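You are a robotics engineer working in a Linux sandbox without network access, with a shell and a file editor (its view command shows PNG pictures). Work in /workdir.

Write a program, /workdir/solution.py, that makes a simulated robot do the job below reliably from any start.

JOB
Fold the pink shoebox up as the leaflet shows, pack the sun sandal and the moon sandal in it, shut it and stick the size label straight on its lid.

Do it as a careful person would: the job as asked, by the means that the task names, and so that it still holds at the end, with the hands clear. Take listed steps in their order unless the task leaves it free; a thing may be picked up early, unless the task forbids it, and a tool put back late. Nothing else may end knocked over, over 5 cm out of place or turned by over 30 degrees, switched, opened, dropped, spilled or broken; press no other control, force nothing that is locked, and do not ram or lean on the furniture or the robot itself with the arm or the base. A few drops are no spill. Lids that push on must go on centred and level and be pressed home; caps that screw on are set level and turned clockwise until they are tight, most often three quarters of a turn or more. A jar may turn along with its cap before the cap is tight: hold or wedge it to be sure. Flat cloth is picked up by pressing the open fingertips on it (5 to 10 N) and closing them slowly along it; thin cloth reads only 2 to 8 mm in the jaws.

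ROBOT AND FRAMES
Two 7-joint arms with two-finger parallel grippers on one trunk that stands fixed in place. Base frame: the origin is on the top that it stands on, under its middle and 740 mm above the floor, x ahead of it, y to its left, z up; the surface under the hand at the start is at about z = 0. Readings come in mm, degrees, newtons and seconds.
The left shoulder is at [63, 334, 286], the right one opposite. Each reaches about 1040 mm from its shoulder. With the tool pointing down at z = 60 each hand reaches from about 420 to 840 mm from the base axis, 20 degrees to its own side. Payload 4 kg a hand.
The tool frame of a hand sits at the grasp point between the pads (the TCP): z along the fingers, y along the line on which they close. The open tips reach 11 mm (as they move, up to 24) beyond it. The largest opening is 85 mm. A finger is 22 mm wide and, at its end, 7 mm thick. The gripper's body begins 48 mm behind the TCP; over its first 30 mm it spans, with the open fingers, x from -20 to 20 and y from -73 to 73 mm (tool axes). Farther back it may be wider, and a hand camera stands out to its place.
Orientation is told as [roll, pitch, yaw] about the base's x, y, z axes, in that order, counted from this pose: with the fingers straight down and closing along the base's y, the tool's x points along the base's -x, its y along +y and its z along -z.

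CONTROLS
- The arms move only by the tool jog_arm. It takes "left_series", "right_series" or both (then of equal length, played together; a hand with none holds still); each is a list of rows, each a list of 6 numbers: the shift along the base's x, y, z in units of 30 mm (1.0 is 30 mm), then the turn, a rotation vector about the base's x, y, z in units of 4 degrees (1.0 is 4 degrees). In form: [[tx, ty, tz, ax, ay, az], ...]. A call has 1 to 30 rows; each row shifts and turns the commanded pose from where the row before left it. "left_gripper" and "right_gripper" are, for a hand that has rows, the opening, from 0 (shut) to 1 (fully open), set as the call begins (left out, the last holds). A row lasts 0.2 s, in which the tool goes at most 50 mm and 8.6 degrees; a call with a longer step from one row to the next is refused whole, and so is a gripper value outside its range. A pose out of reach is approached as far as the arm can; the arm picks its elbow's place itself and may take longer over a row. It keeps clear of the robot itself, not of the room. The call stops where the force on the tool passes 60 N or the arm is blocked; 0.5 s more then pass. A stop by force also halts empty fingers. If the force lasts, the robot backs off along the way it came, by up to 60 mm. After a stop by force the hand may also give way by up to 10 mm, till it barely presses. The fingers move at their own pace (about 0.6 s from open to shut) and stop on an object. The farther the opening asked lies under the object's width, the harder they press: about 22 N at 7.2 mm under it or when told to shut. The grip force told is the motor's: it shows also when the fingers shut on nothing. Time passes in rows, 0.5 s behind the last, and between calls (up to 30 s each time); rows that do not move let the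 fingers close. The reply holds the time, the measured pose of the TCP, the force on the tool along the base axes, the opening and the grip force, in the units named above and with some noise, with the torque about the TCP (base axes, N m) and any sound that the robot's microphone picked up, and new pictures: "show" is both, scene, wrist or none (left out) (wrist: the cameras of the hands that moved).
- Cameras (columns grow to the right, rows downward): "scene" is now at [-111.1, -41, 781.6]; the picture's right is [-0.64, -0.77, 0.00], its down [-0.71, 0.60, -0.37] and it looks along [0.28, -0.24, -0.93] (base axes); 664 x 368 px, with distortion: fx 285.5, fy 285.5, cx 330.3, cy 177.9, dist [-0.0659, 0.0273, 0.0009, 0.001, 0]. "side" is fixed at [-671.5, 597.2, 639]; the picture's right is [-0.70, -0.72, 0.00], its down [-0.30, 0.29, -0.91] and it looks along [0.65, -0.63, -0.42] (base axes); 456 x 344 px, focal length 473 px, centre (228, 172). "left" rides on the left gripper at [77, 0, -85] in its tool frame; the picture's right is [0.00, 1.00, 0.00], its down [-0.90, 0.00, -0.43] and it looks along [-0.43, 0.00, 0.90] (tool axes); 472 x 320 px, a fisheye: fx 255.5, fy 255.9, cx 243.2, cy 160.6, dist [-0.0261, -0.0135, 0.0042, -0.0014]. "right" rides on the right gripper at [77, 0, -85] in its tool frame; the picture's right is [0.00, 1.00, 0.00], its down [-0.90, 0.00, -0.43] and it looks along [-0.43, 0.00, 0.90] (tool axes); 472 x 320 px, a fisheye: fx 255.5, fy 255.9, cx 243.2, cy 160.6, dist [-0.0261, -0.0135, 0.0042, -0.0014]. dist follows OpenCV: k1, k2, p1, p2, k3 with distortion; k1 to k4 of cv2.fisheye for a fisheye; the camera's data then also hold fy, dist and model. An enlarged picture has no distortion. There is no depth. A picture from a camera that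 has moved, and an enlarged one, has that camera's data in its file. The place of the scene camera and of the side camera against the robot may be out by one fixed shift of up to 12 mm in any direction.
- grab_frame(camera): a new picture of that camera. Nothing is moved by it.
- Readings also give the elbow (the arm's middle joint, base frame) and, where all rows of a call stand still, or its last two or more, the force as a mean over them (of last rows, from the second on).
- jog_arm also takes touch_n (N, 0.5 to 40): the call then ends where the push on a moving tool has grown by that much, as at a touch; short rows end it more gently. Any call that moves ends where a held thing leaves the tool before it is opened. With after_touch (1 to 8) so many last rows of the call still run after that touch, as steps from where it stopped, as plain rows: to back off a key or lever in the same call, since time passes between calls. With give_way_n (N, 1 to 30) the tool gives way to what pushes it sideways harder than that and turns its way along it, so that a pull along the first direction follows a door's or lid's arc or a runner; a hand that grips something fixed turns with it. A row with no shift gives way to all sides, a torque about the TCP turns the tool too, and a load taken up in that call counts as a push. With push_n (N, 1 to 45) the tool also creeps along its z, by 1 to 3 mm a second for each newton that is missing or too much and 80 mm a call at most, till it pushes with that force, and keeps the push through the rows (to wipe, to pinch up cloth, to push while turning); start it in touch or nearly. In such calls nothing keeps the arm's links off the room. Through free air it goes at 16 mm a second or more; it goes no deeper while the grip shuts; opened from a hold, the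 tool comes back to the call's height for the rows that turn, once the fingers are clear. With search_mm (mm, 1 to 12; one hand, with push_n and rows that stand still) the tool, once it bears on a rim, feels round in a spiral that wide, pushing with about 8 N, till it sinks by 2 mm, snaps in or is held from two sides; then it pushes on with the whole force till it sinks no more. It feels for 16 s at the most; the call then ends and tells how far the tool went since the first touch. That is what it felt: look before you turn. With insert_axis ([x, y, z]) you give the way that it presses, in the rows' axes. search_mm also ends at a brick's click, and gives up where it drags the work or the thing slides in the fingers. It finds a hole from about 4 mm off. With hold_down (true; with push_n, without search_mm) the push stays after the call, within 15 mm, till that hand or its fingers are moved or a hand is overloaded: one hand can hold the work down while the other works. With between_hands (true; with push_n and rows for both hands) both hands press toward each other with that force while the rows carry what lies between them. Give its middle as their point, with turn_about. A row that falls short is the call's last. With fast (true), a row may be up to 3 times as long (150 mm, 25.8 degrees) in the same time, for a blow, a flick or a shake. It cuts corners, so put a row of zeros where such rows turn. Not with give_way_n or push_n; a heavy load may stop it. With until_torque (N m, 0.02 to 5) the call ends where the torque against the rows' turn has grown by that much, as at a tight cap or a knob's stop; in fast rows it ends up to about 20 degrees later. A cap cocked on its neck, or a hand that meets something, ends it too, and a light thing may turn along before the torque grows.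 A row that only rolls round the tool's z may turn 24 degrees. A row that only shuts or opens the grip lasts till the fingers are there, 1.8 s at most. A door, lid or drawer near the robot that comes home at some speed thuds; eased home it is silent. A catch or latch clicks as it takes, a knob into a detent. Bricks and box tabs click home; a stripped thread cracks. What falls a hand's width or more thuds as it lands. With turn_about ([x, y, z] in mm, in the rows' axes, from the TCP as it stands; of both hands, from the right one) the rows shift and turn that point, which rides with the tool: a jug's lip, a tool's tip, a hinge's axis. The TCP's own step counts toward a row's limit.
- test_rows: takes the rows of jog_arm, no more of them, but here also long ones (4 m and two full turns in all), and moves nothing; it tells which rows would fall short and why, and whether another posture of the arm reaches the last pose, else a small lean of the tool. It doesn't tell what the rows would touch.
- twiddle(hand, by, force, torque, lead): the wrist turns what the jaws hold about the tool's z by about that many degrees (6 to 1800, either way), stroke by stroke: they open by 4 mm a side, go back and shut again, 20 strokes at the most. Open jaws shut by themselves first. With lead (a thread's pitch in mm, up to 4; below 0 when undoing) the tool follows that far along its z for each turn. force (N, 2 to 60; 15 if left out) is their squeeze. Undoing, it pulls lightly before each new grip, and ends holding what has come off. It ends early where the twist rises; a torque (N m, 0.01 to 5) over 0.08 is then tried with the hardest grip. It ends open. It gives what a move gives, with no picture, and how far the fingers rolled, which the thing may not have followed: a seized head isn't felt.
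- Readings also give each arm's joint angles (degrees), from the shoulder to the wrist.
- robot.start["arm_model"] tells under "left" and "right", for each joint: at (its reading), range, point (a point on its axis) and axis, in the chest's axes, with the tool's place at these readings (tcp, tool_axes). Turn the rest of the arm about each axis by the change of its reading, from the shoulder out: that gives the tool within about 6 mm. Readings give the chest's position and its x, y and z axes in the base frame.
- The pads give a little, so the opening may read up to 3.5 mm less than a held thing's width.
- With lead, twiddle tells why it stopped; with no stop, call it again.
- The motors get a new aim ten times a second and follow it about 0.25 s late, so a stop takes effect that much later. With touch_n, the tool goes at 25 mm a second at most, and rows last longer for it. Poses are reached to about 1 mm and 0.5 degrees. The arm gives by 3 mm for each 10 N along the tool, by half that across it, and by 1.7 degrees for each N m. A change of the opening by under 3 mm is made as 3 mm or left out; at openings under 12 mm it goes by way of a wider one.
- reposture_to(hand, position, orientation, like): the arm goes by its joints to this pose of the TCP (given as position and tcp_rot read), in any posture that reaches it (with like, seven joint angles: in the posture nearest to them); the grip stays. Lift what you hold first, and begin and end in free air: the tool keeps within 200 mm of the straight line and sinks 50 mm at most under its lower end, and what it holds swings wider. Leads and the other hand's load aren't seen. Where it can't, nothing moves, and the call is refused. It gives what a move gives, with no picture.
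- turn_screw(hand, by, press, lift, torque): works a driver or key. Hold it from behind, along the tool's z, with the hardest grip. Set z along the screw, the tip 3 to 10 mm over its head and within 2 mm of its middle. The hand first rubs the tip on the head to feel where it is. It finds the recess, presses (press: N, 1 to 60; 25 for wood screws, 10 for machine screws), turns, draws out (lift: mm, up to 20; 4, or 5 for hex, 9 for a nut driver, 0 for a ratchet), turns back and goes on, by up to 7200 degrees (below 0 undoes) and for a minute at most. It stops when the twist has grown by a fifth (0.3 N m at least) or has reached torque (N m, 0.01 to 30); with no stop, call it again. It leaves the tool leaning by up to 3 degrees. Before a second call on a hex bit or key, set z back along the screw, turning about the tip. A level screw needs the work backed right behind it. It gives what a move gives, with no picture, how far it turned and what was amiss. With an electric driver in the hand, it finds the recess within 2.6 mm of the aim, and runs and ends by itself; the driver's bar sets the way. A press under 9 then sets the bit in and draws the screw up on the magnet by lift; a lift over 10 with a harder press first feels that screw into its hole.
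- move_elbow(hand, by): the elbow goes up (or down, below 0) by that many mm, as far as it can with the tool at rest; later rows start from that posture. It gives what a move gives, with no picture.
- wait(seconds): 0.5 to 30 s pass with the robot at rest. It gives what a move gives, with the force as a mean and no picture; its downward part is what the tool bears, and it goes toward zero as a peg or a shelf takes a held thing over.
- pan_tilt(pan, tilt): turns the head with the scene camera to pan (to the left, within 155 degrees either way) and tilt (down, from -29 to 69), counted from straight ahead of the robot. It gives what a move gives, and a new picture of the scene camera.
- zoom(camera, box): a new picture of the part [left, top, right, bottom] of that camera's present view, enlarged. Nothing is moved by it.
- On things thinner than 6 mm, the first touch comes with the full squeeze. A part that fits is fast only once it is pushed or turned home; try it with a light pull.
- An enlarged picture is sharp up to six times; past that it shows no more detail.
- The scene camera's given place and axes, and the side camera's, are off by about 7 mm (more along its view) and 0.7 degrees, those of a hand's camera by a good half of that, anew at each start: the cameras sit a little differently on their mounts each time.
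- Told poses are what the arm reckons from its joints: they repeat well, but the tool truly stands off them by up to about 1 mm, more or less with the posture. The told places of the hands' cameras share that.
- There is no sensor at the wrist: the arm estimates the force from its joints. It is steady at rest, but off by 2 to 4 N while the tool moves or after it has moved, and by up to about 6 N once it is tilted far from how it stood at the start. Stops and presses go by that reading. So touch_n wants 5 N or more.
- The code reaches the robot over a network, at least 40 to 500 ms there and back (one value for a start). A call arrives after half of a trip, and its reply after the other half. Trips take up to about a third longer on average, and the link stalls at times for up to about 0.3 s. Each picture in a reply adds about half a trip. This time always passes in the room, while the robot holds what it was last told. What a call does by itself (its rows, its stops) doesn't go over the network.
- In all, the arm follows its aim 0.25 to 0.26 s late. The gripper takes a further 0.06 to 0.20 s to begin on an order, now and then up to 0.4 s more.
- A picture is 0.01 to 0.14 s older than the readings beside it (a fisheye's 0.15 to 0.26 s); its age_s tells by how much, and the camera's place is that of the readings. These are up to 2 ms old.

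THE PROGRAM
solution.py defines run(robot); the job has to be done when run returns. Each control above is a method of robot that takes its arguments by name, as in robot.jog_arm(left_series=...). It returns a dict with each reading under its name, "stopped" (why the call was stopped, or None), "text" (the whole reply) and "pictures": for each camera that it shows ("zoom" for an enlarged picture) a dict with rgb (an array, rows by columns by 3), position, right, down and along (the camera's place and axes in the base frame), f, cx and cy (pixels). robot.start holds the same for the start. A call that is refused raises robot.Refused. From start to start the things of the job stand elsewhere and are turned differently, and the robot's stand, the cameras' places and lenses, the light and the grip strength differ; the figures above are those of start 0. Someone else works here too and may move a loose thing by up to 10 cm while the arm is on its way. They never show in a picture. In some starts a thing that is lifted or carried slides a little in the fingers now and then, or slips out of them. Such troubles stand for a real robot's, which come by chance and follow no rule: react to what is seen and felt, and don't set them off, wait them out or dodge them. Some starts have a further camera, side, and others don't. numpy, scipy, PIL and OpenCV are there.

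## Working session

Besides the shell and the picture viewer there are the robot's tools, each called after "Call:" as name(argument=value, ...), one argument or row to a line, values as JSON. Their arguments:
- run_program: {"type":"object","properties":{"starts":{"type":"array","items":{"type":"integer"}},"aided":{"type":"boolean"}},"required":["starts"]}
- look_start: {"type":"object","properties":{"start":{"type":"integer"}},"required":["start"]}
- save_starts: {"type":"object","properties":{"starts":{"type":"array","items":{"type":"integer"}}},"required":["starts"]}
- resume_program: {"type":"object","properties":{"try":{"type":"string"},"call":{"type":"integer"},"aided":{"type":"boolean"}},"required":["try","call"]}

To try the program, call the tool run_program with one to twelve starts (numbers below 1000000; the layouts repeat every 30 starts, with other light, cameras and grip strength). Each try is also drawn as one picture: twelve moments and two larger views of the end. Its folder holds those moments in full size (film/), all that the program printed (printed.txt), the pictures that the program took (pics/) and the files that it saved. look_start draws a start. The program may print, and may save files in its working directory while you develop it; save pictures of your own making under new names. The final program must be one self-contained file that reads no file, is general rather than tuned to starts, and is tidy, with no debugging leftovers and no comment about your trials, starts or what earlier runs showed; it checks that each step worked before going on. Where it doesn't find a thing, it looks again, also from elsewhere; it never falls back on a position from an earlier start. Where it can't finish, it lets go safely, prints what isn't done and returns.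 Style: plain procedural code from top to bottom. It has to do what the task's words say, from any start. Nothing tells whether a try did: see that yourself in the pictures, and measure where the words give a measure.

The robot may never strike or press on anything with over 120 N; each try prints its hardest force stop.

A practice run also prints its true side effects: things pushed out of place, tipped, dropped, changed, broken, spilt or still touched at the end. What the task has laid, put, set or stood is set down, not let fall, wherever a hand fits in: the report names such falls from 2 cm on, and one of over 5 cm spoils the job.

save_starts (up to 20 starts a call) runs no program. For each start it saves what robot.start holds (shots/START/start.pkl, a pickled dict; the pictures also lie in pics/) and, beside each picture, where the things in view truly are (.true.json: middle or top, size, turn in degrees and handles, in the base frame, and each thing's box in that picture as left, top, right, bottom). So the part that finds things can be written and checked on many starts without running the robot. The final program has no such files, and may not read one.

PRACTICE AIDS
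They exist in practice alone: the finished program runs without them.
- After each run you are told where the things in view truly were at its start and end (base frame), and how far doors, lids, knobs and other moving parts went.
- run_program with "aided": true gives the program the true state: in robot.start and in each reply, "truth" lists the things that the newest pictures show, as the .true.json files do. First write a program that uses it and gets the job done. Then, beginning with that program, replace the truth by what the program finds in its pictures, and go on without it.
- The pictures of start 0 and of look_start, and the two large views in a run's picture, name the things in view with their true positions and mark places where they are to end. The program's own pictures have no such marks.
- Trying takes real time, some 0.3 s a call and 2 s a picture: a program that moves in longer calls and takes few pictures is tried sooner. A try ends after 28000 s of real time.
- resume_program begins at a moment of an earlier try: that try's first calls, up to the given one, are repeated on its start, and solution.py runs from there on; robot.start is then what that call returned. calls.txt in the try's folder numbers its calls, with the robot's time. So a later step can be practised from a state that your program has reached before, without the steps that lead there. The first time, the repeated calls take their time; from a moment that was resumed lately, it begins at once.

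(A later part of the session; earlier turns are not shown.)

```bash
cd /workdir && cat src/d_fold.py
```

```text
# ---------------------------------------------------------------- strokes on the box

def leg(poses, step=25.0, opening=None, rest=0.0, bear=None, then=None, limit=None):
    """A part of a stroke: poses to go through, mm a row, the opening set at its start, seconds held at its end."""
    return {'poses': poses, 'step': step, 'opening': opening, 'rest': rest, 'bear': bear, 'then': then, 'limit': limit}


def stroke(acts, cost=0.0, **details):
    """A way made of acts, each a list of legs; the two hands take turns, act by act."""
    legs = [part for act in acts for part in act]
    poses = [pose for part in legs for pose in part['poses']]
    return way(poses, max(part['opening'] or 0 for part in legs), cost, acts=acts, **details)


def sprung(angle):
    """The angle that a crease springs back to after it has been held at this one."""
    return angle * (0.4 + 0.00145 * abs(angle))


def standing_on(point, axes):
    """The pose in which the shut fingertips just touch a level surface at a point."""
    return tip_at(point + Z * (np.abs(axes[2, :2]) @ (11, 6.5)), axes)


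def hold_ways(spots, push=None):
    """Ways to press the card down at one of the spots; the fingers are stiffest against a push along their x."""
    ways = []
    for (rank, spot), spin, tilt in itertools.product(enumerate(spots), range(0, 360, 30), (0, 15, -15, 28, -28, 40, -40)):
        axes = turn(Z, spin) @ turn(Y, tilt) @ DOWN
        pose = standing_on(vec(*spot, CARD)[:3], axes)
        askew = 0 if push is None else abs(axes[:, 1] @ push)
        acts = [[leg([backed(pose, 90), shifted(pose, 3 * Z)], opening=0, then=hold_down)],
                [leg([shifted(pose, 28 * Z), backed(shifted(pose, 28 * Z), 75)])]]
        ways.append(stroke(acts, 3 * rank + abs(tilt) / 8 + 12 * askew, touch=len(spot) > 2, tag=(spot, spin, tilt)))
    return ways


def press_down(hand, force, **options):
    for _ in range(4):
        still = {f'{hand}_series': [[0] * 6] * 8}
        if not note(WORLD['robot'].jog_arm(**still, push_n=force, insert_axis=[0, 0, -1], **options))['stopped']:
            break
    WORLD['aim'][hand] = tool_pose(hand)


def set_tabs(out, hand):
    """Press on the wall's top with the palm, each time a little elsewhere, until the tabs click into their slots."""
    clicks, pose = WORLD['clicks'], WORLD['aim'][hand]
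    for outward in (1.5, 3, 0, 4.5):
        move(hand, [shifted(pose, WORLD['box'][1] @ out * outward)], opening=7.5)
        pause(0.5)
        peek('   shut ' + st(hand), (hand,))
        press_down(hand, 42)
        peek('   pressed ' + st(hand), (hand,))
        set_opening(hand, 13)
        WORLD['aim'][hand] = tool_pose(hand)
        peek('   opened ' + st(hand) + str(pose[0] - tool_pose(hand)[0]), (hand,))
        if WORLD['clicks'] > clicks:
            break


def hold_down(hand):
    press_down(hand, 18, hold_down=True)


def bear_on(hand, toward, idle):
    """Push on until the fingers bear firmly on the card's edge. Returns how much farther that took them."""
    extra = np.zeros(3)
    while np.linalg.norm(extra) < 9:
        lack = 11 - (idle - reading(hand, 'contact_force')) @ toward
        if lack < 1:
            break
        step = min(4.0, 0.7 * lack + 0.5) * toward
        move(hand, [shifted(WORLD['aim'][hand], step)], 5)
        extra += step
    return extra


def run_legs(hand, legs, frame):
    """Go through some legs that are given in a frame. Returns whether the hand got to their end."""
    extra = np.zeros(3)
    for part in legs:
        idle = reading(hand, 'contact_force')
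        poses = [shifted(compose(frame, pose), extra * np.clip(2 - k / 4, 0, 1)) for k, pose in enumerate(part['poses'])]
        if move(hand, poses, part['step'], part['opening'], **({'touch_n': part['limit']} if part['limit'] else {})):
            return False
        extra = np.zeros(3) if part['bear'] is None else bear_on(hand, WORLD['box'][1] @ part['bear'], idle)
        if part['rest']:
            pause(part['rest'])
        if part['then']:
            part['then'](hand)
    return True


def draw_back(hand):
    """Let go of the card and take the hand off it."""
    WORLD['aim'][hand] = tool_pose(hand)
    set_opening(hand, max(25.0, float(reading(hand, 'opening'))))
    move(hand, [shifted(backed(tool_pose(hand), 80), 15 * Z)], 10)


def play(work, holder):
    """Let the two hands take turns at their acts; if one is stopped, both let go."""
    for held, worked in itertools.zip_longest(holder.get('acts', []), work['acts'], fillvalue=[]):
        if not (run_legs(holder['hand'], held, WORLD['box']) and run_legs(work['hand'], worked, WORLD['box'])):
            for w in (work, holder):
                if 'acts' in w:
                    draw_back(w['hand'])
            break
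    WORLD['aim'] = {hand: tool_pose(hand) for hand in HANDS}


def perform(task, found):
    """Get ready, look again, do the task if the box is still as it was, and look at what came of it."""
    work, holder = get_ready(found)
    if look_at_box() > 15 or next_task() != task:
        return
    job = job_for(task)
    for w, ways in ((work, job['ways']), (holder, job['holds'])):
        if ways:
            w['acts'] = ways[w['number']]['acts']
    play(work, holder)
    look_at_box(job['after'], 8)


def line_up(ways):
    """Bring a laden hand to the start of one of some ways on the box, and anew if the box is then seen elsewhere."""
    for _ in range(3):
        work, _ = get_ready(pairings(ways, None, WORLD['box'], []))
        if look_at_box() < 15:
            return work
    raise RuntimeError('the box does not stay in its place')


def job_for(task):
    return {**task[0](*task[1:]), 'task': task}


def job_of(ways, holds, after, touched=(), passing=()):
    """A piece of work: its ways, the ways to hold the box for it, and the card that each hand has to avoid."""
    swept = box_solids() + [solid for folds in passing for solid in box_solids(folds, set(PANELS) - set(touched))]
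    for number, w in [*enumerate(ways), *enumerate(holds or [])]:
        w['number'] = number
    return {'do': perform, 'ways': ways, 'holds': holds, 'after': after, 'card': box_solids(but=touched), 'swept': swept,
            'spread': box_points([{}, after, *passing])}


def pusher(push, spin, tilt=0.0, lean=0.0):
    """Axes for shut fingers that push along a level direction with their narrow side, tips ahead by tilt."""
    across = np.cross(Z, push)
    return turn(push, lean) @ tool_axes(sin(tilt) * push - cos(tilt) * Z, spin * across)


def edge_at(point, axes, push):
    """The pose that puts the lowest spot of the fingertips' leading edge at a point."""
    return tip_at(point + Z * 6.5 * abs(axes[2, 1]), axes, x=11 * np.sign(axes[:, 0] @ push))


def arc_point(hinge, out, radius, angle):
    return hinge + radius * (cos(angle) * out + sin(angle) * Z)


def pry_legs(hinge, out, axes, length, angle, seconds, overhang=0.0):
    """Bear on a flat flap's edge, take it up to an angle, hold it there and ease it back."""
    def at(points):
        return [edge_at(point, axes, -out) for point in points]

    start = hinge + (length + 12) * out
    arc = [arc_point(hinge, out, length - np.interp(a, (0, 30, 90), (6, 8, 16)), a) - Z for a in np.r_[0:angle:10, angle]]
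    back = [arc_point(hinge, out, length - 14, a) for a in np.linspace(angle, sprung(angle) - 12, 4)[1:]]
    away = back[-1] + 22 * out
    return [leg(at([start + overhang * out + 85 * Z, start + overhang * out + 7 * Z, start + 7 * Z]), opening=0), leg(at([start - Z, arc[0]]), 5, bear=-out),
            leg(at(arc[1:]), 6, rest=seconds), leg(at(back + [away, away + (85 - away[2]) * Z]), 15)]


def pry_ways(hinges, out, turns):
    ways = []
    for hinge, spin, lean in itertools.product(hinges, (1, -1), (0, 12, -12, 25, -25)):
        axes = pusher(-out, spin, lean=lean)
        legs = [part for ahead, *arc in turns for part in pry_legs(hinge + ahead * out, out, axes, *arc)]
        ways.append(stroke([legs], abs(lean), tag=(spin, lean)))
    return ways


def pinch_on(name, folds, spot, out, spin, lean=0.0):
    """The pose, in the box's frame, in which the fingertips pinch a panel at a spot of the flat blank."""
    axes = turn(Z, lean) @ tool_axes(-out, spin * Z)
    return compose(panel_poses({**WORLD['folds'], **folds})[name], tip_at(vec(*spot, CARD / 2), axes))


LID = ('lid', 'tuck', ('wing', 1), ('wing', -1))


def front_wall_job(angle=163):
    ways = pry_ways([vec(u, -WALL_V, 0) for u in (35, -35)], -Y, [(0, 67.6, angle, 8)])
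    moving = ('front', ('front ear', 1), ('front ear', -1))
    return job_of(ways, hold_ways([(0, 35), (0, 20)], Y), {'front': sprung(angle) - 8, moving[1]: -28, moving[2]: -28}, moving, [{'front': angle}])


def tuck_lift_job(angle=142):
    ways = pry_ways([vec(0, TUCK_V, 0)], Y, [(0, TUCK_END - TUCK_V, angle, 2)])
    return job_of(ways, hold_ways([(0, 150), (0, 170)], Y), {'tuck': sprung(angle)}, ['tuck'], [{'tuck': angle}])


def back_wall_job(angle=143):
    """Lead the lid by its tuck flap: lever it off the table, then push the wall up and over with it."""
    ways, start = [], WORLD['folds']['tuck']
    for spin, lean, lever in itertools.product((1, -1), (0, 15, -15, 30, -30), (30, 20)):
        def at(path):
            return [pinch_on('tuck', {'back': back, 'lid': slope - back, 'tuck': stand - slope},
                             (0, TUCK_END - 22), Y, spin, lean) for back, slope, stand in path]

        grip, low = at([(0, 0, start)]), start - lever
        tent = [(a, -np.degrees(np.arcsin(0.55 * sin(a))), low) for a in (0, 15, 30, 45)]
        end = at([(120, 45, 85), (sprung(angle) - 10, 32, 85)])
        legs = [leg([backed(grip[0], 70)] + grip, opening=40), leg(grip, opening=0),
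                leg(at([(a, a, start + (88 - start) * a / 75) for a in (15, 30, 45, 60, 75)]), 15, rest=3),
                leg(at([(a, a, low + 0.8 * a) for a in (60, 45, 30, 15, 0)]), 15), leg(at(tent), 4),
                leg(at([(65, -10, 70), (90, 15, 80), (120, 40, 85), (angle, 52, 85)]), 10, rest=5),
                leg(end, 12), leg(end[-1:], opening=45), leg([backed(end[-1], 60)])]
        ways.append(stroke([legs], abs(lean) / 2 + (30 - lever) / 2, tag=(spin, lean, lever)))
    moving = LID + ('back', ('back ear', 1), ('back ear', -1))
    after = {'back': sprung(angle) - 19, 'lid': -52, 'tuck': 50}
    return job_of(ways, hold_ways([(0, -15), (0, -28)], Y), after, moving, [{'back': angle, 'lid': 52 - angle, 'tuck': 30}])


def ear_job(wall, side, angle=148):
    name, end = (wall + ' ear', side), 1 if wall == 'back' else -1
    ways, start = [], WORLD['folds'][name]
    for spin, lean in itertools.product((1, -1), (0, 15, -15, 30, -30)):
        def at(angles):
            return [pinch_on(name, {name: a, wall: 88}, (side * 120, end * 104), end * Y, spin, lean) for a in angles]

        grip = shifted(*at([start]), 56 * end * (cos(WORLD['folds'][wall]) - cos(88)) * Y)
        back = at(np.linspace(angle, sprung(angle), 4)[1:])
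        legs = [leg([backed(grip, 60), grip], opening=30), leg([grip], opening=0),
                leg(at(np.r_[start:angle:15, angle]), 12, rest=3), leg(back, 12),
                leg(back[-1:], opening=30), leg([backed(back[-1], 60)])]
        ways.append(stroke([legs], abs(lean) / 2, tag=(spin, lean)))
    return job_of(ways, hold_ways([(-side * 45, 0), (-side * 125, 0)]), {name: sprung(angle)}, [name], [{name: angle}])


def side_of(side):
    return [(name, side) for name in ('outer', 'rim', 'inner')]


def squared_by(side):
    """The folds that a finished side holds at a right angle."""
    return side_of(side) + ['front', 'back', ('front ear', side), ('back ear', side)]


def side_crease_job(side):
    """Start the creases of a side: first the two at the wall's top, then the one at its foot."""
    roll = INNER_U - SIDE_U
    ways = pry_ways([vec(side * SIDE_U, 0, 0)], side * X, [(roll, INNER_END - SIDE_U - roll, 130, 1.5), (0, roll + 1, 86, 2, 45)])
    return job_of(ways, hold_ways([(-side * 40, 0)], X), dict(zip(side_of(side), (45, 0, 58))), side_of(side),
                  [dict(zip(side_of(side), (90, 0, 58)))])


def ear_holds(side):
    """Ways to hold the box by a back ear so that the back wall stands upright."""
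    name, ways = ('back ear', side), []
    for spin, lean in itertools.product((1, -1), (0, 15, -15, 30, -30)):
        grip, held = (pinch_on(name, folds, (side * 116, 100), Y, spin, lean) for folds in ({}, {'back': 91}))
        ways.append(stroke([[leg([backed(grip, 60), grip], opening=30), leg([grip], opening=0), leg([held], 8)],
                            [leg([held], opening=30), leg([backed(held, 60)])]], abs(lean) / 3, tag=(spin, lean)))
    return ways


def side_roll_job(side):
    """One finger stands the outer wall up while the other turns the inner wall down; the palm sets the tabs."""
    ways, out, start = [], side * X, WORLD['folds']['outer', side]
    for spin, lean, slant, end in itertools.product((1, -1), (0, 12, -12, 24, -24), (42, 36), (1, -1)):
        def at(point, tilt, lean, opening, below=0):
            """The outer finger's pad lies on a point and reaches so far beyond it."""
            axes = tool_axes(-sin(tilt) * out - cos(tilt) * Z, spin * out)
            return tip_at(point + below * axes[:, 2], axes @ turn(Y, spin * side * lean), opening, y=spin * opening / 2)

        def astride(height, opening):
            return at(hinge + (1 if opening > 8 else 1.4) * out + height * Z, 0, 30 * end, opening)

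        hinge = vec(side * SIDE_U, 22 * end, 0)
        arc = [at(arc_point(hinge + gap * out, out, 73.5, a), slant, lean, 30, 10)
               for a, gap in zip(np.linspace(start, 90, 5), (13, 10, 8, 7, 7))]
        upright = [at(hinge + out + height * Z, tilt, lean + (30 * end - lean) * (1 - tilt / slant), 30)
                   for tilt, height in ((30, 64), (20, 62), (10, 60), (0, 58))]
        legs = [leg([backed(arc[0], 70), arc[0]], 12, opening=30), leg(arc + upright + [astride(34, 30)], 8, limit=35),
                leg([astride(30, 13), astride(22, 13), astride(19, 7.5)], 10, opening=13, then=partial(set_tabs, out)),
                leg([astride(110, 7.5)], 12, opening=30)]
        ways.append(stroke([legs], abs(lean) / 2 + 42 - slant, tag=(spin, lean, slant, end)))
    holds = ear_holds(-side) if WORLD['folds']['outer', -side] < 80 else hold_ways([(-side * 86, 0, 69.7)], X)
    return job_of(ways, holds, dict.fromkeys(squared_by(side), 90), side_of(side), [dict(zip(side_of(side), (90, 0, 90)))])


def tuck_holds(side):
    """Ways to hold the lid, and the box with it, by the tuck flap."""
    ways = []
    for u, spin, lean, bend in itertools.product((45, 15), (1, -1), (0, 15, -15, 30, -30, 45, -45), (0, 15, -15)):
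        grip = pinch_on('tuck', {}, (side * u, TUCK_END - 25), Y, spin, lean)
        grip = compose(swung(place(grip, Z * tip_reach(0)), X, bend), grip)
        ways.append(stroke([[leg([backed(grip, 70), grip], opening=45), leg([grip], opening=0)],
                            [leg([grip], opening=45), leg([backed(grip, 70)])]],
                           abs(lean) / 4 + abs(bend) + (45 - u) / 10, tag=(u, spin, lean, bend)))
    return ways


def wing_job(side, angle=162):
    """Hook a finger under a wing and take it over, while the other hand holds the lid."""
    name, out, ways = ('wing', side), side * X, []
    lid, start = panel_poses(WORLD['folds'])['lid'], WORLD['folds']['wing', side]
    hinge = vec(side * WING_U, 200, CARD / 2)
    for spin, lean, tilt in itertools.product((1, -1), (30, 15, 45, 0), (38, 30)):
        def at(path):
            poses = []
            for radius, a in path:
                axes = pusher(-out, spin, np.interp(a, (60, 160), (tilt, 15))) @ turn(X, -spin * side * lean)
                poses.append(compose(lid, tip_at(arc_point(hinge, out, radius, a), axes, x=11 * np.sign(axes[:, 0] @ -out))))
            return poses

        under = at([(75, start - 20), (51, start - 24)])
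        back = at([(48, a) for a in np.linspace(angle, sprung(angle) - 20, 5)[1:]])
        legs = [leg([backed(under[0], 70)] + under, opening=0),
                leg(at([(48, a) for a in np.r_[start - 10:angle:15, angle]]), 8, rest=5),
                leg(back + [backed(back[-1], 60)], 15)]
        ways.append(stroke([legs], abs(lean - 25) / 3 + 38 - tilt, tag=(spin, lean, tilt)))
    return job_of(ways, tuck_holds(-side), {name: sprung(angle) - 6}, [name], [{name: 90}, {name: angle}])


def touching(point, normal, axes, leading):
    """The pose in which shut fingertips rest on a surface, with their edge that faces one way over a point."""
    corners = np.array([(x, y, 0) for x in (11, -11) for y in (6.5, -6.5)]) @ axes.T
    edge = axes[:, :2] @ ((11, 6.5) * np.clip(4 * leading @ axes[:, :2], -1, 1))
    return tip_at(point - edge - normal * ((corners - edge) @ normal).min(), axes)


def on_back(name, spot, folds, axes, leading, off=0.0):
    """The pose in which the fingertips touch the outer face of a panel."""
    panel = panel_poses({**WORLD['folds'], **folds})[name]
    return touching(place(panel, (*spot, -off)), -panel[1][:, 2], axes, leading)


def raise_lid_job():
    """A finger behind the tuck flap brings the lid up and forward."""
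    ways, lid, tuck = [], WORLD['folds']['lid'], WORLD['folds']['tuck']
    for spin, lean, tilt in itertools.product((1, -1), (0, 15, -15, 30, -30), (20, 35)):
        def at(a, off=0.0):
            axes = pusher(-Y, spin, tilt - np.interp(a, (-50, 0), (0, 20)), lean)
            return on_back('tuck', (0, TUCK_V + 35), {'lid': a, 'tuck': tuck + min(20, (a - lid) / 2)}, axes, -Y, off)

        legs = [leg([backed(at(lid, 18), 60), at(lid, 18)], opening=0),
                leg([at(a) for a in np.linspace(lid, 56, 9)], 10, rest=3),
                leg([at(40), at(25), at(12, 8), backed(at(12, 8), 40)], 12)]
        ways.append(stroke([legs], abs(lean) / 2 + (tilt - 20) / 5, tag=(spin, lean, tilt)))
    return job_of(ways, None, {'lid': 20, 'tuck': tuck}, LID)


def back_stops():
    """Ways to set the open fingers behind the back wall, so that the box cannot slide away."""
    ways = []
    for spin, lean, tilt in itertools.product((1, -1), (0, 20, -20, 40, -40), (10, 25, 45)):
        axes = pusher(-Y, spin, tilt, lean)
        stop = tip_at(vec(0, WALL_V + 1, 54 - 25 * sin(abs(lean))), axes, 50, x=11 * np.sign(axes[:, 0] @ -Y))
        near = shifted(stop, 15 * Y)
        acts = [[leg([backed(near, 80), near], opening=50), leg([stop], 6)], [leg([near, backed(near, 80)])]]
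        ways.append(stroke(acts, abs(lean) / 3 + tilt / 8, tag=(spin, lean, tilt)))
    return ways


def tuck_in_job():
    """A finger on the tuck flap's back curls it under the lid and leads it in behind the front wall."""
    ways, lid, tuck = [], WORLD['folds']['lid'], WORLD['folds']['tuck']
    for spin, lean, tilt in itertools.product((1, -1), (0, 20, -20, 40, -40), (15, 30, 45)):
        def at(lid, tuck, off=0.0):
            edge = 1 if lid + tuck > 90 + tilt else -1
            return on_back('tuck', (0, TUCK_V + 33 - 11 * edge), {'lid': lid, 'tuck': tuck},
                           pusher(Y, spin, tilt, lean), edge * Y, off)

        path = list(np.linspace((lid, tuck), (max(lid, 40), 122), 7)) + [(52, 122), (62, 118), (71, 107)]
        legs = [leg([backed(at(lid, tuck, 15), 70), at(lid, tuck, 15)], opening=0)] + [leg([at(*p) for p in path[i:i + 2]], 6) for i in range(0, 10, 2)]
        legs += [leg([at(71, 107, 20), backed(at(71, 107, 20), 70)], 10)]
        ways.append(stroke([legs], abs(lean) / 3 + abs(tilt - 20) / 5, tag=(spin, lean, tilt)))
    return job_of(ways, back_stops(), {'lid': 68, 'tuck': 100}, LID)


def press_lid_job():
    ways = []
    for spin, tilt in itertools.product(range(0, 360, 45), (0, 15, -15, 30, -30)):
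        arc = [on_back('lid', (0, TUCK_V - 22), {'lid': a}, turn(Z, spin) @ turn(Y, tilt) @ DOWN, 0 * Y)
               for a in np.linspace(min(WORLD['folds']['lid'], 80) - 10, 88, 4)]
        legs = [leg([backed(arc[0], 40), arc[0]], opening=0), leg(arc, 5, then=lambda hand: press_down(hand, 15)),
                leg([shifted(arc[-1], 25 * Z), backed(arc[0], 40)], 10)]
        ways.append(stroke([legs], abs(tilt) / 2, tag=(spin, tilt)))
    return job_of(ways, None, {'lid': 90, 'tuck': 90}, LID)
```

```bash
cd /workdir && cat src/e_shift.py src/e_pack.py src/f_label.py src/g_main.py
```

```text
# ---------------------------------------------------------------- moving the box about

DRAG_RADIUS, DRAG_FORCE = 200.0, 12.0


def handles():
    """Pinches on standing card by which the box can be slid, each with a cost."""
    folds = WORLD['folds']
    if folds['front'] > 65 and folds['lid'] < 30:
        spots = [('front', (u, -98), -Y) for u in (35, -35)]
    elif folds['back'] < 10 and folds['tuck'] > 55:
        spots = [('tuck', (u, TUCK_END - 28), Y) for u in (0, 40, -40)]
    else:
        spots = []
    return [(pinch_on(name, {}, spot, out, spin, lean), abs(lean) / 3)
            for (name, spot, out), spin, lean in itertools.product(spots, (1, -1), (0, 15, -15, 30, -30, 42, -42))]


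def slide_box(path):
    """Take the box by standing card and slide it along a path, or part of it. Returns whether a hand could."""
    for share in (1, 0.6, 0.3):
        spots, ways = along_path(path, share, 16), []
        for number, (grip, cost) in enumerate(handles()):
            poses = [compose(level_pose(*spot), grip) for spot in spots]
            ways.append(way([backed(poses[0], 70)] + poses + [backed(poses[-1], 70)], 40, cost, number=number, tag=share))
        found = pairings(ways, card=[])
        if found:
            work, _ = get_ready(found)
            if look_at_box() < 15 and handles():
                spots += np.linspace(wrap_spots(box_spot() - spots[0]), 0, len(spots))
                poses = [compose(inverse(WORLD['box']), compose(level_pose(*spot), handles()[work['number']][0])) for spot in spots]
                if not run_legs(work['hand'], [leg([backed(poses[0], 70), poses[0]], opening=40), leg(poses[:1], opening=0),
                                               leg(poses, 15), leg(poses[-1:], opening=40), leg([backed(poses[-1], 70)])], WORLD['box']):
                    draw_back(work['hand'])
                WORLD['box'] = level_pose(*spots[-1])
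                look_at_box(doubt=10)
            return True
    return False


def dragged(spots, shifts, middle):
    """The spots that the box goes through when a finger draws spots on its card by these shifts."""
    tracks = [np.tile(box_spot(), (len(spots), 1))]
    for _ in range(6):
        axes = about_z(np.radians(tracks[-1][:, 2]))
        arms = (axes @ (spots - middle)[..., None])[..., 0]
        twists = np.cross(arms, shifts / 6)[:, 2] / (DRAG_RADIUS ** 2 + np.sum(arms ** 2, 1))
        slips = ((axes - about_z(twists) @ axes) @ spots[..., None])[..., 0]
        tracks.append(tracks[-1] + shifts / 6 + slips + np.degrees(twists)[:, None] * Z)
    return np.stack(tracks, 1)


def good_drags(goal):
    """Drags that bring the box nearer to a spot, the best first: the place to press, the shift and the end."""
    poses, points = panel_poses(WORLD['folds']), box_points([{}])
    if WORLD['folds']['lid'] > 80:
        pads = vec(*itertools.product((-50, 0, 50), (-20, 20), [LID_TOP]))
    else:
        flats = [prism(ORIGIN, PANELS[name][3], -99, 99) for name in PANELS if np.abs(poses[name][0]).max() < 12]
        pads = vec(*itertools.product((-195, -125, -55, 0, 55, 125, 195), (-95, -25, 25, 95, 170, 215, 280), [CARD]))
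        pads = pads[np.min([distance_to(flat, pads) for flat in flats], 0) < -20]
    middle, random = points.mean(0) * (1, 1, 0), WORLD['random']
    wanted = place(level_pose(*goal), pads) - place(WORLD['box'], pads)
    errors = lambda spots: np.hypot(np.linalg.norm(spread_over(spots, middle) - place(level_pose(*goal), middle), axis=1),
                                    7 * wrap(spots[:, 2] - goal[2]))
    now, drags = errors(box_spot()[None])[0], []
    need = min(10, *room_at(np.array([box_spot(), goal]), points)) - 8
    for pad, shift in zip(pads, wanted):
        shifts = random.uniform(0.2, 1.4, (150, 1)) * shift + random.normal(0, now / 4, (150, 3)) * (1, 1, 0)
        tracks = dragged(np.tile(pad, (150, 1)), shifts, middle)
        free = room_at(tracks[:, 2::2].reshape(-1, 3), points).reshape(150, -1).min(1) > need
        left = np.where(free, errors(tracks[:, -1]) / now, np.inf)
        for best in {np.argmin(left), np.argmin(left + np.linalg.norm(shifts, axis=1) // 120)}:
            drags.append((left[best], pad, shifts[best], tracks[best, -1]))
    return [drag[1:] for drag in sorted(drags, key=lambda drag: drag[0]) if drag[0] < 0.93]


def drag_box(goal):
    """Press shut fingers on the card and draw it over the table toward a spot. Returns whether a hand could."""
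    for pad, shift, end in good_drags(goal):
        ways = []
        for spin, tilt, lean in itertools.product((1, -1), (-15, 0, -30, 15), (0, 15, -15, 30, -30)):
            first = standing_on(place(WORLD['box'], pad), pusher(unit(shift), spin, tilt, lean))
            poses = [backed(first, 80), first, shifted(first, shift), backed(shifted(first, shift + 20 * Z), 90)]
            ways.append(way(poses, 0, abs(tilt + 12) / 3 + abs(lean) / 3, touch=pad[2] > CARD, tag=(pad, spin, tilt, lean)))
        found = pairings(ways)
        if found:
            work, _ = get_ready(found)
            hand, poses = work['hand'], work['poses']
            if look_at_box() < 15:
                move(hand, [shifted(poses[1], 2 * Z)], opening=0)
                press_down(hand, DRAG_FORCE)
                move(hand, [shifted(WORLD['aim'][hand], shift)], 10, push_n=DRAG_FORCE, insert_axis=[0, 0, -1])
                share = (tool_pose(hand)[0] - poses[1][0]) @ shift / (shift @ shift)
                WORLD['aim'][hand] = tool_pose(hand)
                move(hand, [shifted(tool_pose(hand), 25 * Z), backed(shifted(tool_pose(hand), 25 * Z), 90)])
                WORLD['aim'][hand] = tool_pose(hand)
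                WORLD['box'] = blend(WORLD['box'], level_pose(*end), share)
                look_at_box(doubt=10 + np.linalg.norm(shift) / 6)
            return True
    return False


def clear_sandals(path, plan, jobs, pairing):
    """Lay aside the sandals that are in the way of the box or of the hands."""
    spreads = [(along_path(path, 1, 20), box_points([{}]))] + [(spot[None], job['spread']) for spot, job in zip(plan, jobs)]
    swept = np.vstack([spread_over(spots, share * points).reshape(-1, 3) for spots, points in spreads for share in (1, 0.6)])
    centres = np.vstack([swept] + [w['balls'][0].reshape(-1, 3) for w in pairing[1:]])
    radii = np.concatenate([0 * swept[:, 0]] + [np.resize(w['balls'][1], w['balls'][0].size // 3) for w in pairing[1:]])
    low = centres[:, 2] - radii < np.where(radii > 0, 60, 200)
    for name in SANDALS:
        if name in WORLD['solids'] and (distance_to(WORLD['solids'][name], centres) - radii).min() < (12 if WORLD['fuss'] else 40):
            lay_aside(name, (centres[low] * (1, 1, 0), radii[low]))
    WORLD['fuss'] = 30


def settle_box(task, jobs):
    """See to it that the box stands where a task can be done. Returns the pairings for it there."""
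    goal = WORLD['plan'].get(task)
    goal = goal if goal is not None and apart(goal, box_spot()) < 40 else None
    for attempt in range(12):
        here = box_spot()
        off = np.inf if goal is None else apart(goal, here)
        if off < 40 + 6 * attempt or (attempt == 0 and WORLD['plan'] and spot_costs(jobs[0], here[None]) < 10):
            found = pairings_at(here, task) if room_at(here[None], jobs[0]['spread']) > 0 else []
            if found:
                return found
        if goal is None or attempt == 0 or off < 8:
            plan, pairing = plan_spots(task, jobs[:8] if WORLD['plan'] else jobs)
            goal, WORLD['plan'] = plan[0], {job['task']: spot for job, spot in zip(jobs, plan)}
            clear_sandals(without(SANDALS, path_to, goal), plan, jobs, pairing)
        if apart(goal, box_spot()) >= 8:
            path = without(SANDALS, path_to, goal)
            if not (slide_box(path) or drag_box(path[1])):
                goal = None
    raise RuntimeError('the box does not come to a place where the hands can work on it')
# ---------------------------------------------------------------- the sandals

SANDAL_BALLS = np.array([(x, 0, 14, 25) for x in (-42, -14, 14, 42)], float)


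def packed(name):
    u, v, _ = place(inverse(WORLD['box']), WORLD['things'][name][0])
    return WORLD['folds']['outer', -1] > 80 and abs(u) < 95 and abs(v) < 70


def take_ways():
    """Ways to take a sandal across its waist, in its own frame."""
    ways = []
    for spin, lean in itertools.product((0, 180), (0, 15, -15, 30, -30, 45, -45)):
        grip = tip_at(vec(0, 0, 9 + 8 * sin(abs(lean))), turn(Y, lean) @ turn(Z, spin) @ DOWN, 43)
        ways.append(way([backed(grip, 90), grip, shifted(grip, 70 * Z)], 62, abs(lean) / 3, grip=grip, tag=(spin, lean)))
    return ways


def takes_of(name):
    """The best option for each grip in which a hand can take a sandal from where it lies."""
    return [{**take, 'hands': (hand,), 'cost': found['cost']} for hand, take in itertools.product(HANDS, take_ways())
            for found in without([name], options, hand, [take], WORLD['things'][name], box_solids())[:1]]


def put_ways(takes, spots, height):
    """Ways to set a sandal down at one of some spots, each a pose and a cost."""
    return [way([shifted(pose, height * spot[1][:, 2]), pose], 52, cost + take['cost'], take['hands'],
                take=take, spot=spot, tag=take['tag'])
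            for take in takes for spot, cost in spots for pose in [compose(spot, take['grip'])]]


def set_down(hand, puts, in_box):
    """Set the held sandal down in one of some ways. Returns where, or None if it was lost on the way."""
    put = line_up(puts) if in_box else get_ready(pairings(puts))[0]
    frame = WORLD['box'] if in_box else ORIGIN
    above, below = (compose(frame, pose) for pose in put['poses'])
    if reading(hand, 'opening') < 32:
        return None
    move(hand, [above, blend(above, below, 0.35)], 15)
    move(hand, [below], 5, touch_n=12)
    if tool_pose(hand)[0][2] > below[0][2] + 28 and reading(hand, 'opening') > 32:
        move(hand, [above], 15)
        raise RuntimeError('something is in the way of the sandal')
    WORLD['load'][hand] = NOTHING
    set_opening(hand, float(reading(hand, 'opening')) + 9)
    move(hand, [above], 10)
    return compose(frame, put['spot'])


def carry(name, found, in_box):
    """Take a sandal and set it down in one of some ways, or else where it was. Returns whether it got there."""
    take, start = found[0][1]['take'], WORLD['things'][name]
    hand = get_ready(without([name], pairings, [take], None, start))[0]['hand']
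    if not glance(name, hand) or strayed(WORLD['things'][name], start, SANDAL) > 20:
        return False
    start = WORLD['things'][name]
    above, grip, lifted = (compose(start, pose) for pose in take['poses'])
    if not (move(hand, [above, backed(grip, 35)], 15, 62) or move(hand, [grip], 5, touch_n=15)):
        set_opening(hand, 28)
        pause(0.5)
    if not 34 < reading(hand, 'opening') < 52:
        move(hand, [WORLD['aim'][hand]] * 4 + [above], 15, 62)
        return False
    del WORLD['solids'][name]
    WORLD['load'][hand] = np.c_[place(inverse(take['grip']), SANDAL_BALLS[:, :3]), SANDAL_BALLS[:, 3]]
    move(hand, [lifted], 15)
    try:
        spot = set_down(hand, [put for _, put, _ in found if put['take'] is take], in_box)
    except RuntimeError:
        spot = None
        set_down(hand, put_ways([take], [(start, 0)], 70), False)
    WORLD['load'][hand] = NOTHING
    note_thing(name, spot or start)
    return bool(spot)


def lay_aside(name, busy):
    """Carry a sandal to a free spot on the table, away from some balls."""
    points, uprights = at_height(SANDAL, 20), [take for take in take_ways() if take['cost'] == 0]
    for _ in range(4):
        takes, spots = takes_of(name), table_spots(6000)
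        gaps = gap_between((spread_over(spots, SANDAL_BALLS[::3, :3]), 25), busy)
        room = room_at(spots, points)
        spots, gaps, room = (values[(gaps > 15) & (room > 20)] for values in (spots, gaps, room))
        costs = rough_costs({'ways': takes, 'holds': None}, spots) + np.maximum(0, 110 - gaps) / 4 + np.maximum(0, 50 - room)
        for hand in HANDS:
            costs += np.minimum(12, rough_costs({'ways': [{**w, 'hands': (hand,)} for w in uprights], 'holds': None}, spots))
        costs += apart(spots * (1, 1, 0), np.array([WORLD['box'][0], WORLD['things'][name][0]])).sum(1) / 25
        _, found = best_of(spots, costs, lambda spot: pairings(put_ways(takes, [(level_pose(*spot, 1), 0)], 70)), 2)
        if not found:
            return
        carry(name, found, False)
        seek(name)
        if gap_between((place(WORLD['things'][name], SANDAL_BALLS[::3, :3]), 25), busy) > 5:
            return


def pack_job(name):
    """The first sandal is set down in the middle, the second on its inner edge in the lane that is left."""
    bed = (vec(0, 0, 5), np.eye(3)) if name == SANDALS[0] else (vec(0, -23, 11), turn(X, -16))
    beds = [(compose(bed, level_pose(0, 0, yaw)), 0) for yaw in (0, 180)]
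    takes = [take for take in takes_of(name) if take['grip'][1][2, 2] < -0.9]
    return {**job_of(put_ways(takes, beds, 130), None, {name: 1}, set(PANELS) - set(LID)), 'do': pack}


def pack(task, found):
    if not carry(task[1], found, True):
        seek(task[1])
    WORLD['folds'][task[1]] = packed(task[1])


def nudge_job():
    """The fingers spread between the front wall and the first sandal, which moves it over to the back wall."""
    ways = []
    for spin, tilt in itertools.product((0, 180), (0, 12, -12, 24, -24)):
        shut = tip_at(vec(0, -43, 14 + 11 * sin(abs(tilt))), turn(X, -17) @ turn(Y, tilt) @ turn(Z, spin) @ DOWN)
        legs = [leg([backed(shut, 110), backed(shut, 40)], 15, opening=0), leg([shut], 5, limit=15)]
        legs += [leg([shut], opening=opening) for opening in (20, 34, 45, 20)] + [leg([backed(shut, 110)])]
        ways.append(stroke([legs], abs(tilt) / 3, tag=(spin, tilt)))
    return {**job_of(ways, None, {'nudged': 1}, set(PANELS) - set(LID)), 'do': nudge}


def nudge(task, found):
    perform(task, found)
    glance(SANDALS[0], found[0][1]['hand'])
# ---------------------------------------------------------------- the label

LABEL_HALF, LABEL_BEND, LID_TOP = 46.0, 15.3, 68.6
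LABEL_SPOT = level_pose(18, 1, 0, LID_TOP)
LABEL_BALLS = np.array([(x, y, 0, 16) for x in (-34, 0, 34) for y in (-34, 0, 34)], float)


def bent_up(grip, angle):
    return compose(swung(-LABEL_BEND * Y, X, -angle), grip)


def peel_ways(side, spin, slant):
    """Ways to pinch a free corner of the label, curl it off its backing and lift it, in the label's frame."""
    along = cos(slant) * Y - side * sin(slant) * X
    grip = tip_at(vec(side * (32 - 6 * sin(slant)), -33 - 6 * abs(sin(slant)), 0), tool_axes(along, spin * Z))
    ways = []
    for angle in (30, 20, 42, 54):
        pose = bent_up(grip, angle)
        under = shifted(pose, -Z * (3 + max(0, (31 * sin(angle) - 16) / cos(angle))))
        curled = compose(swung(side * LABEL_BEND * X, Y, -15 * side), pose)
        legs = [leg([backed(shifted(under, -30 * Y), 50), shifted(under, -30 * Y), under], 10, opening=32),
                leg([pose], 4), leg([pose], opening=0), leg([curled, shifted(curled, 12 * Z)], 3),
                leg([shifted(pose, (40 + 70 * sin(angle)) * Z)], 10)]
        ways.append(stroke([legs], abs(angle - 35) / 4 + abs(slant) / 4, grip=grip, tag=(side, spin, slant, angle)))
    return ways


def lay_ways(peel):
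    """The label's far edge is set on the lid first, then the sheet is let down about it."""
    ways = []
    for angle in (35, 50, 65):
        poses = [compose(LABEL_SPOT, compose(swung(LABEL_HALF * Y, X, -a), bent_up(peel['grip'], angle - a)))
                 for a in np.linspace(angle, 0, 6)]
        away = shifted(poses[-1], vec(0, -30, 12))
        legs = [leg([shifted(poses[0], 45 * Z), poses[0]], 8), leg(poses, 4), leg(poses[-1:], opening=20, rest=0.5),
                leg([away], 3), leg([backed(away, 60)], 10)]
        ways.append(stroke([legs], peel['cost'] + (angle - 35) / 3, hands=(peel['hand'],), peel=peel, tag=(peel['tag'], angle)))
    return ways


def label_job():
    peels = []
    for hand, *pinch in itertools.product(HANDS, (1, -1), (1, -1), (0, 20, -20, 45, -45)):
        peels += without(['size label'], options, hand, peel_ways(*pinch), WORLD['things']['size label'], [])[:1]
    ways = [w for peel in sorted(peels, key=lambda peel: peel['cost'])[:14] for w in lay_ways(peel)]
    return {**job_of(ways, None, {'labelled': 1}, PANELS), 'do': stick_label}


def label_in_hand(peel):
    """Show the label to the other hand's camera. Returns the grip in the label's frame as seen, or None."""
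    hand, found = peel['hand'], []
    for middle in itertools.product((300, 120), (0, 120, -120), (300,)):
        for yaw, tilt in itertools.product(range(0, 360, 45), (0, 25)):
            label = vec(*middle), turn(Z, yaw) @ turn(X, -tilt)
            found += pairings([way([compose(label, peel['grip'])], hands=(hand,), touch=False)],
                              look_ways(label[0], 230, (OTHER[hand],)))[:1]
    get_ready(sorted(found, key=lambda pairing: pairing[0]))
    label = find_sheet([hand_picture(OTHER[hand])], compose(tool_pose(hand), inverse(peel['grip'])))
    return label and compose(inverse(label), tool_pose(hand))


def stick_label(task, found):
    peel, start = found[0][1]['peel'], WORLD['things']['size label']
    hand = get_ready(without(['size label'], pairings, [peel], None, start))[0]['hand']
    if not glance('size label', hand) or strayed(WORLD['things']['size label'], start, LABEL) > 15:
        seek('size label')
        return
    if not run_legs(hand, peel['acts'][0], WORLD['things']['size label']):
        draw_back(hand)
    WORLD['load'][hand] = np.c_[place(inverse(peel['grip']), LABEL_BALLS[:, :3]), LABEL_BALLS[:, 3]]
    grip = label_in_hand(peel)
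    if grip is None:
        WORLD['load'][hand] = NOTHING
        seek('size label')
        return
    lay = line_up(lay_ways({**peel, 'grip': grip}))
    WORLD['load'][hand] = NOTHING
    play(lay, {'hand': OTHER[hand]})
    look_at_box({'labelled': 1})


def rub_job():
    """Dab the label down all over, from the edge that was laid first to the corner that was held."""
    ways = []
    for spin, tilt in itertools.product(range(0, 360, 45), (0, 15, -15, 30, -30)):
        dabs = [standing_on(place(LABEL_SPOT, (x, y, 0)), turn(Z, spin) @ turn(Y, tilt) @ DOWN)
                for y in (30, 0, -28) for x in (-30, 0, 30)]
        legs = [leg([backed(dabs[0], 80), shifted(dabs[0], 12 * Z)], opening=0)]
        legs += [leg([shifted(last, 12 * Z), shifted(dab, vec(0, 12, 12)), dab], 12, then=partial(press_down, force=8))
                 for last, dab in zip(dabs[:1] + dabs, dabs)]
        ways.append(stroke([legs + [leg([shifted(dabs[-1], 30 * Z), backed(dabs[-1], 80)])]], abs(tilt) / 2, tag=(spin, tilt)))
    return job_of(ways, None, {'rubbed': 1}, LID)
# ---------------------------------------------------------------- the job

def tasks_left():
    """What has still to be done by how far the box has come, in order. A task is a job's maker and its arguments."""
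    folds = WORLD['folds']
    ears_in = {wall: max(folds[wall + ' ear', side] for side in (1, -1)) > 30 for wall in ('front', 'back')}
    if folds['front'] < 84 and not ears_in['front'] and WORLD.get('front first', 1):
        yield front_wall_job,
    if folds['back'] < 52 and not ears_in['back']:
        yield tuck_lift_job if folds['tuck'] < 45 and folds['back'] < 10 else back_wall_job,
    if folds['front'] < 84 and not ears_in['front']:
        yield front_wall_job,
    for side, wall in itertools.product((1, -1), ('front', 'back')):
        if folds['outer', side] < 25 and folds[wall + ' ear', side] < 62:
            yield ear_job, wall, side
    for side in (1, -1):
        if folds['outer', side] < 80:
            yield side_crease_job if folds['outer', side] < 25 else side_roll_job, side
    if not folds['sun sandal']:
        yield pack_job, 'sun sandal'
    if not folds['moon sandal']:
        yield (pack_job, 'moon sandal') if folds['nudged'] else (nudge_job,)
    for side in (1, -1):
        if folds['wing', side] < 80 and folds['lid'] < 0:
            yield wing_job, side
    if folds['lid'] < 86:
        yield raise_lid_job if folds['lid'] < 0 else tuck_in_job if folds['lid'] < 58 else press_lid_job,
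    if not folds['rubbed']:
        yield rub_job if folds['labelled'] else label_job,


def next_task():
    return next(tasks_left(), None)


def coming_jobs():
    """The jobs that are left, each as it will be if those before it go well."""
    folds, jobs = dict(WORLD['folds']), []
    while next_task():
        jobs.append(job_for(next_task()))
        WORLD['folds'].update(jobs[-1]['after'])
    WORLD['folds'] = folds
    return jobs[:1] + [job for job in jobs[1:] if job['ways']]


def work():
    for _ in range(60):
        task = next_task()
        if not task:
            return
        jobs = coming_jobs()
        jobs[0]['do'](task, settle_box(task, jobs))


def begin(robot):
    WORLD.update(robot=robot, load=dict.fromkeys(HANDS, NOTHING), solids={}, things={}, plan={}, tints={}, poster=[],
                 folds=dict.fromkeys([*PANELS, *SANDALS, 'nudged', 'labelled', 'rubbed'], 0.0), clicks=0, fuss=0,
                 mounts={camera: np.zeros(6) for camera in ('scene',) + HANDS}, random=np.random.default_rng(0))
    note(robot.start)
    WORLD['aim'] = {hand: tool_pose(hand) for hand in HANDS}


def run(robot):
    begin(robot)
    survey()
    work()
```

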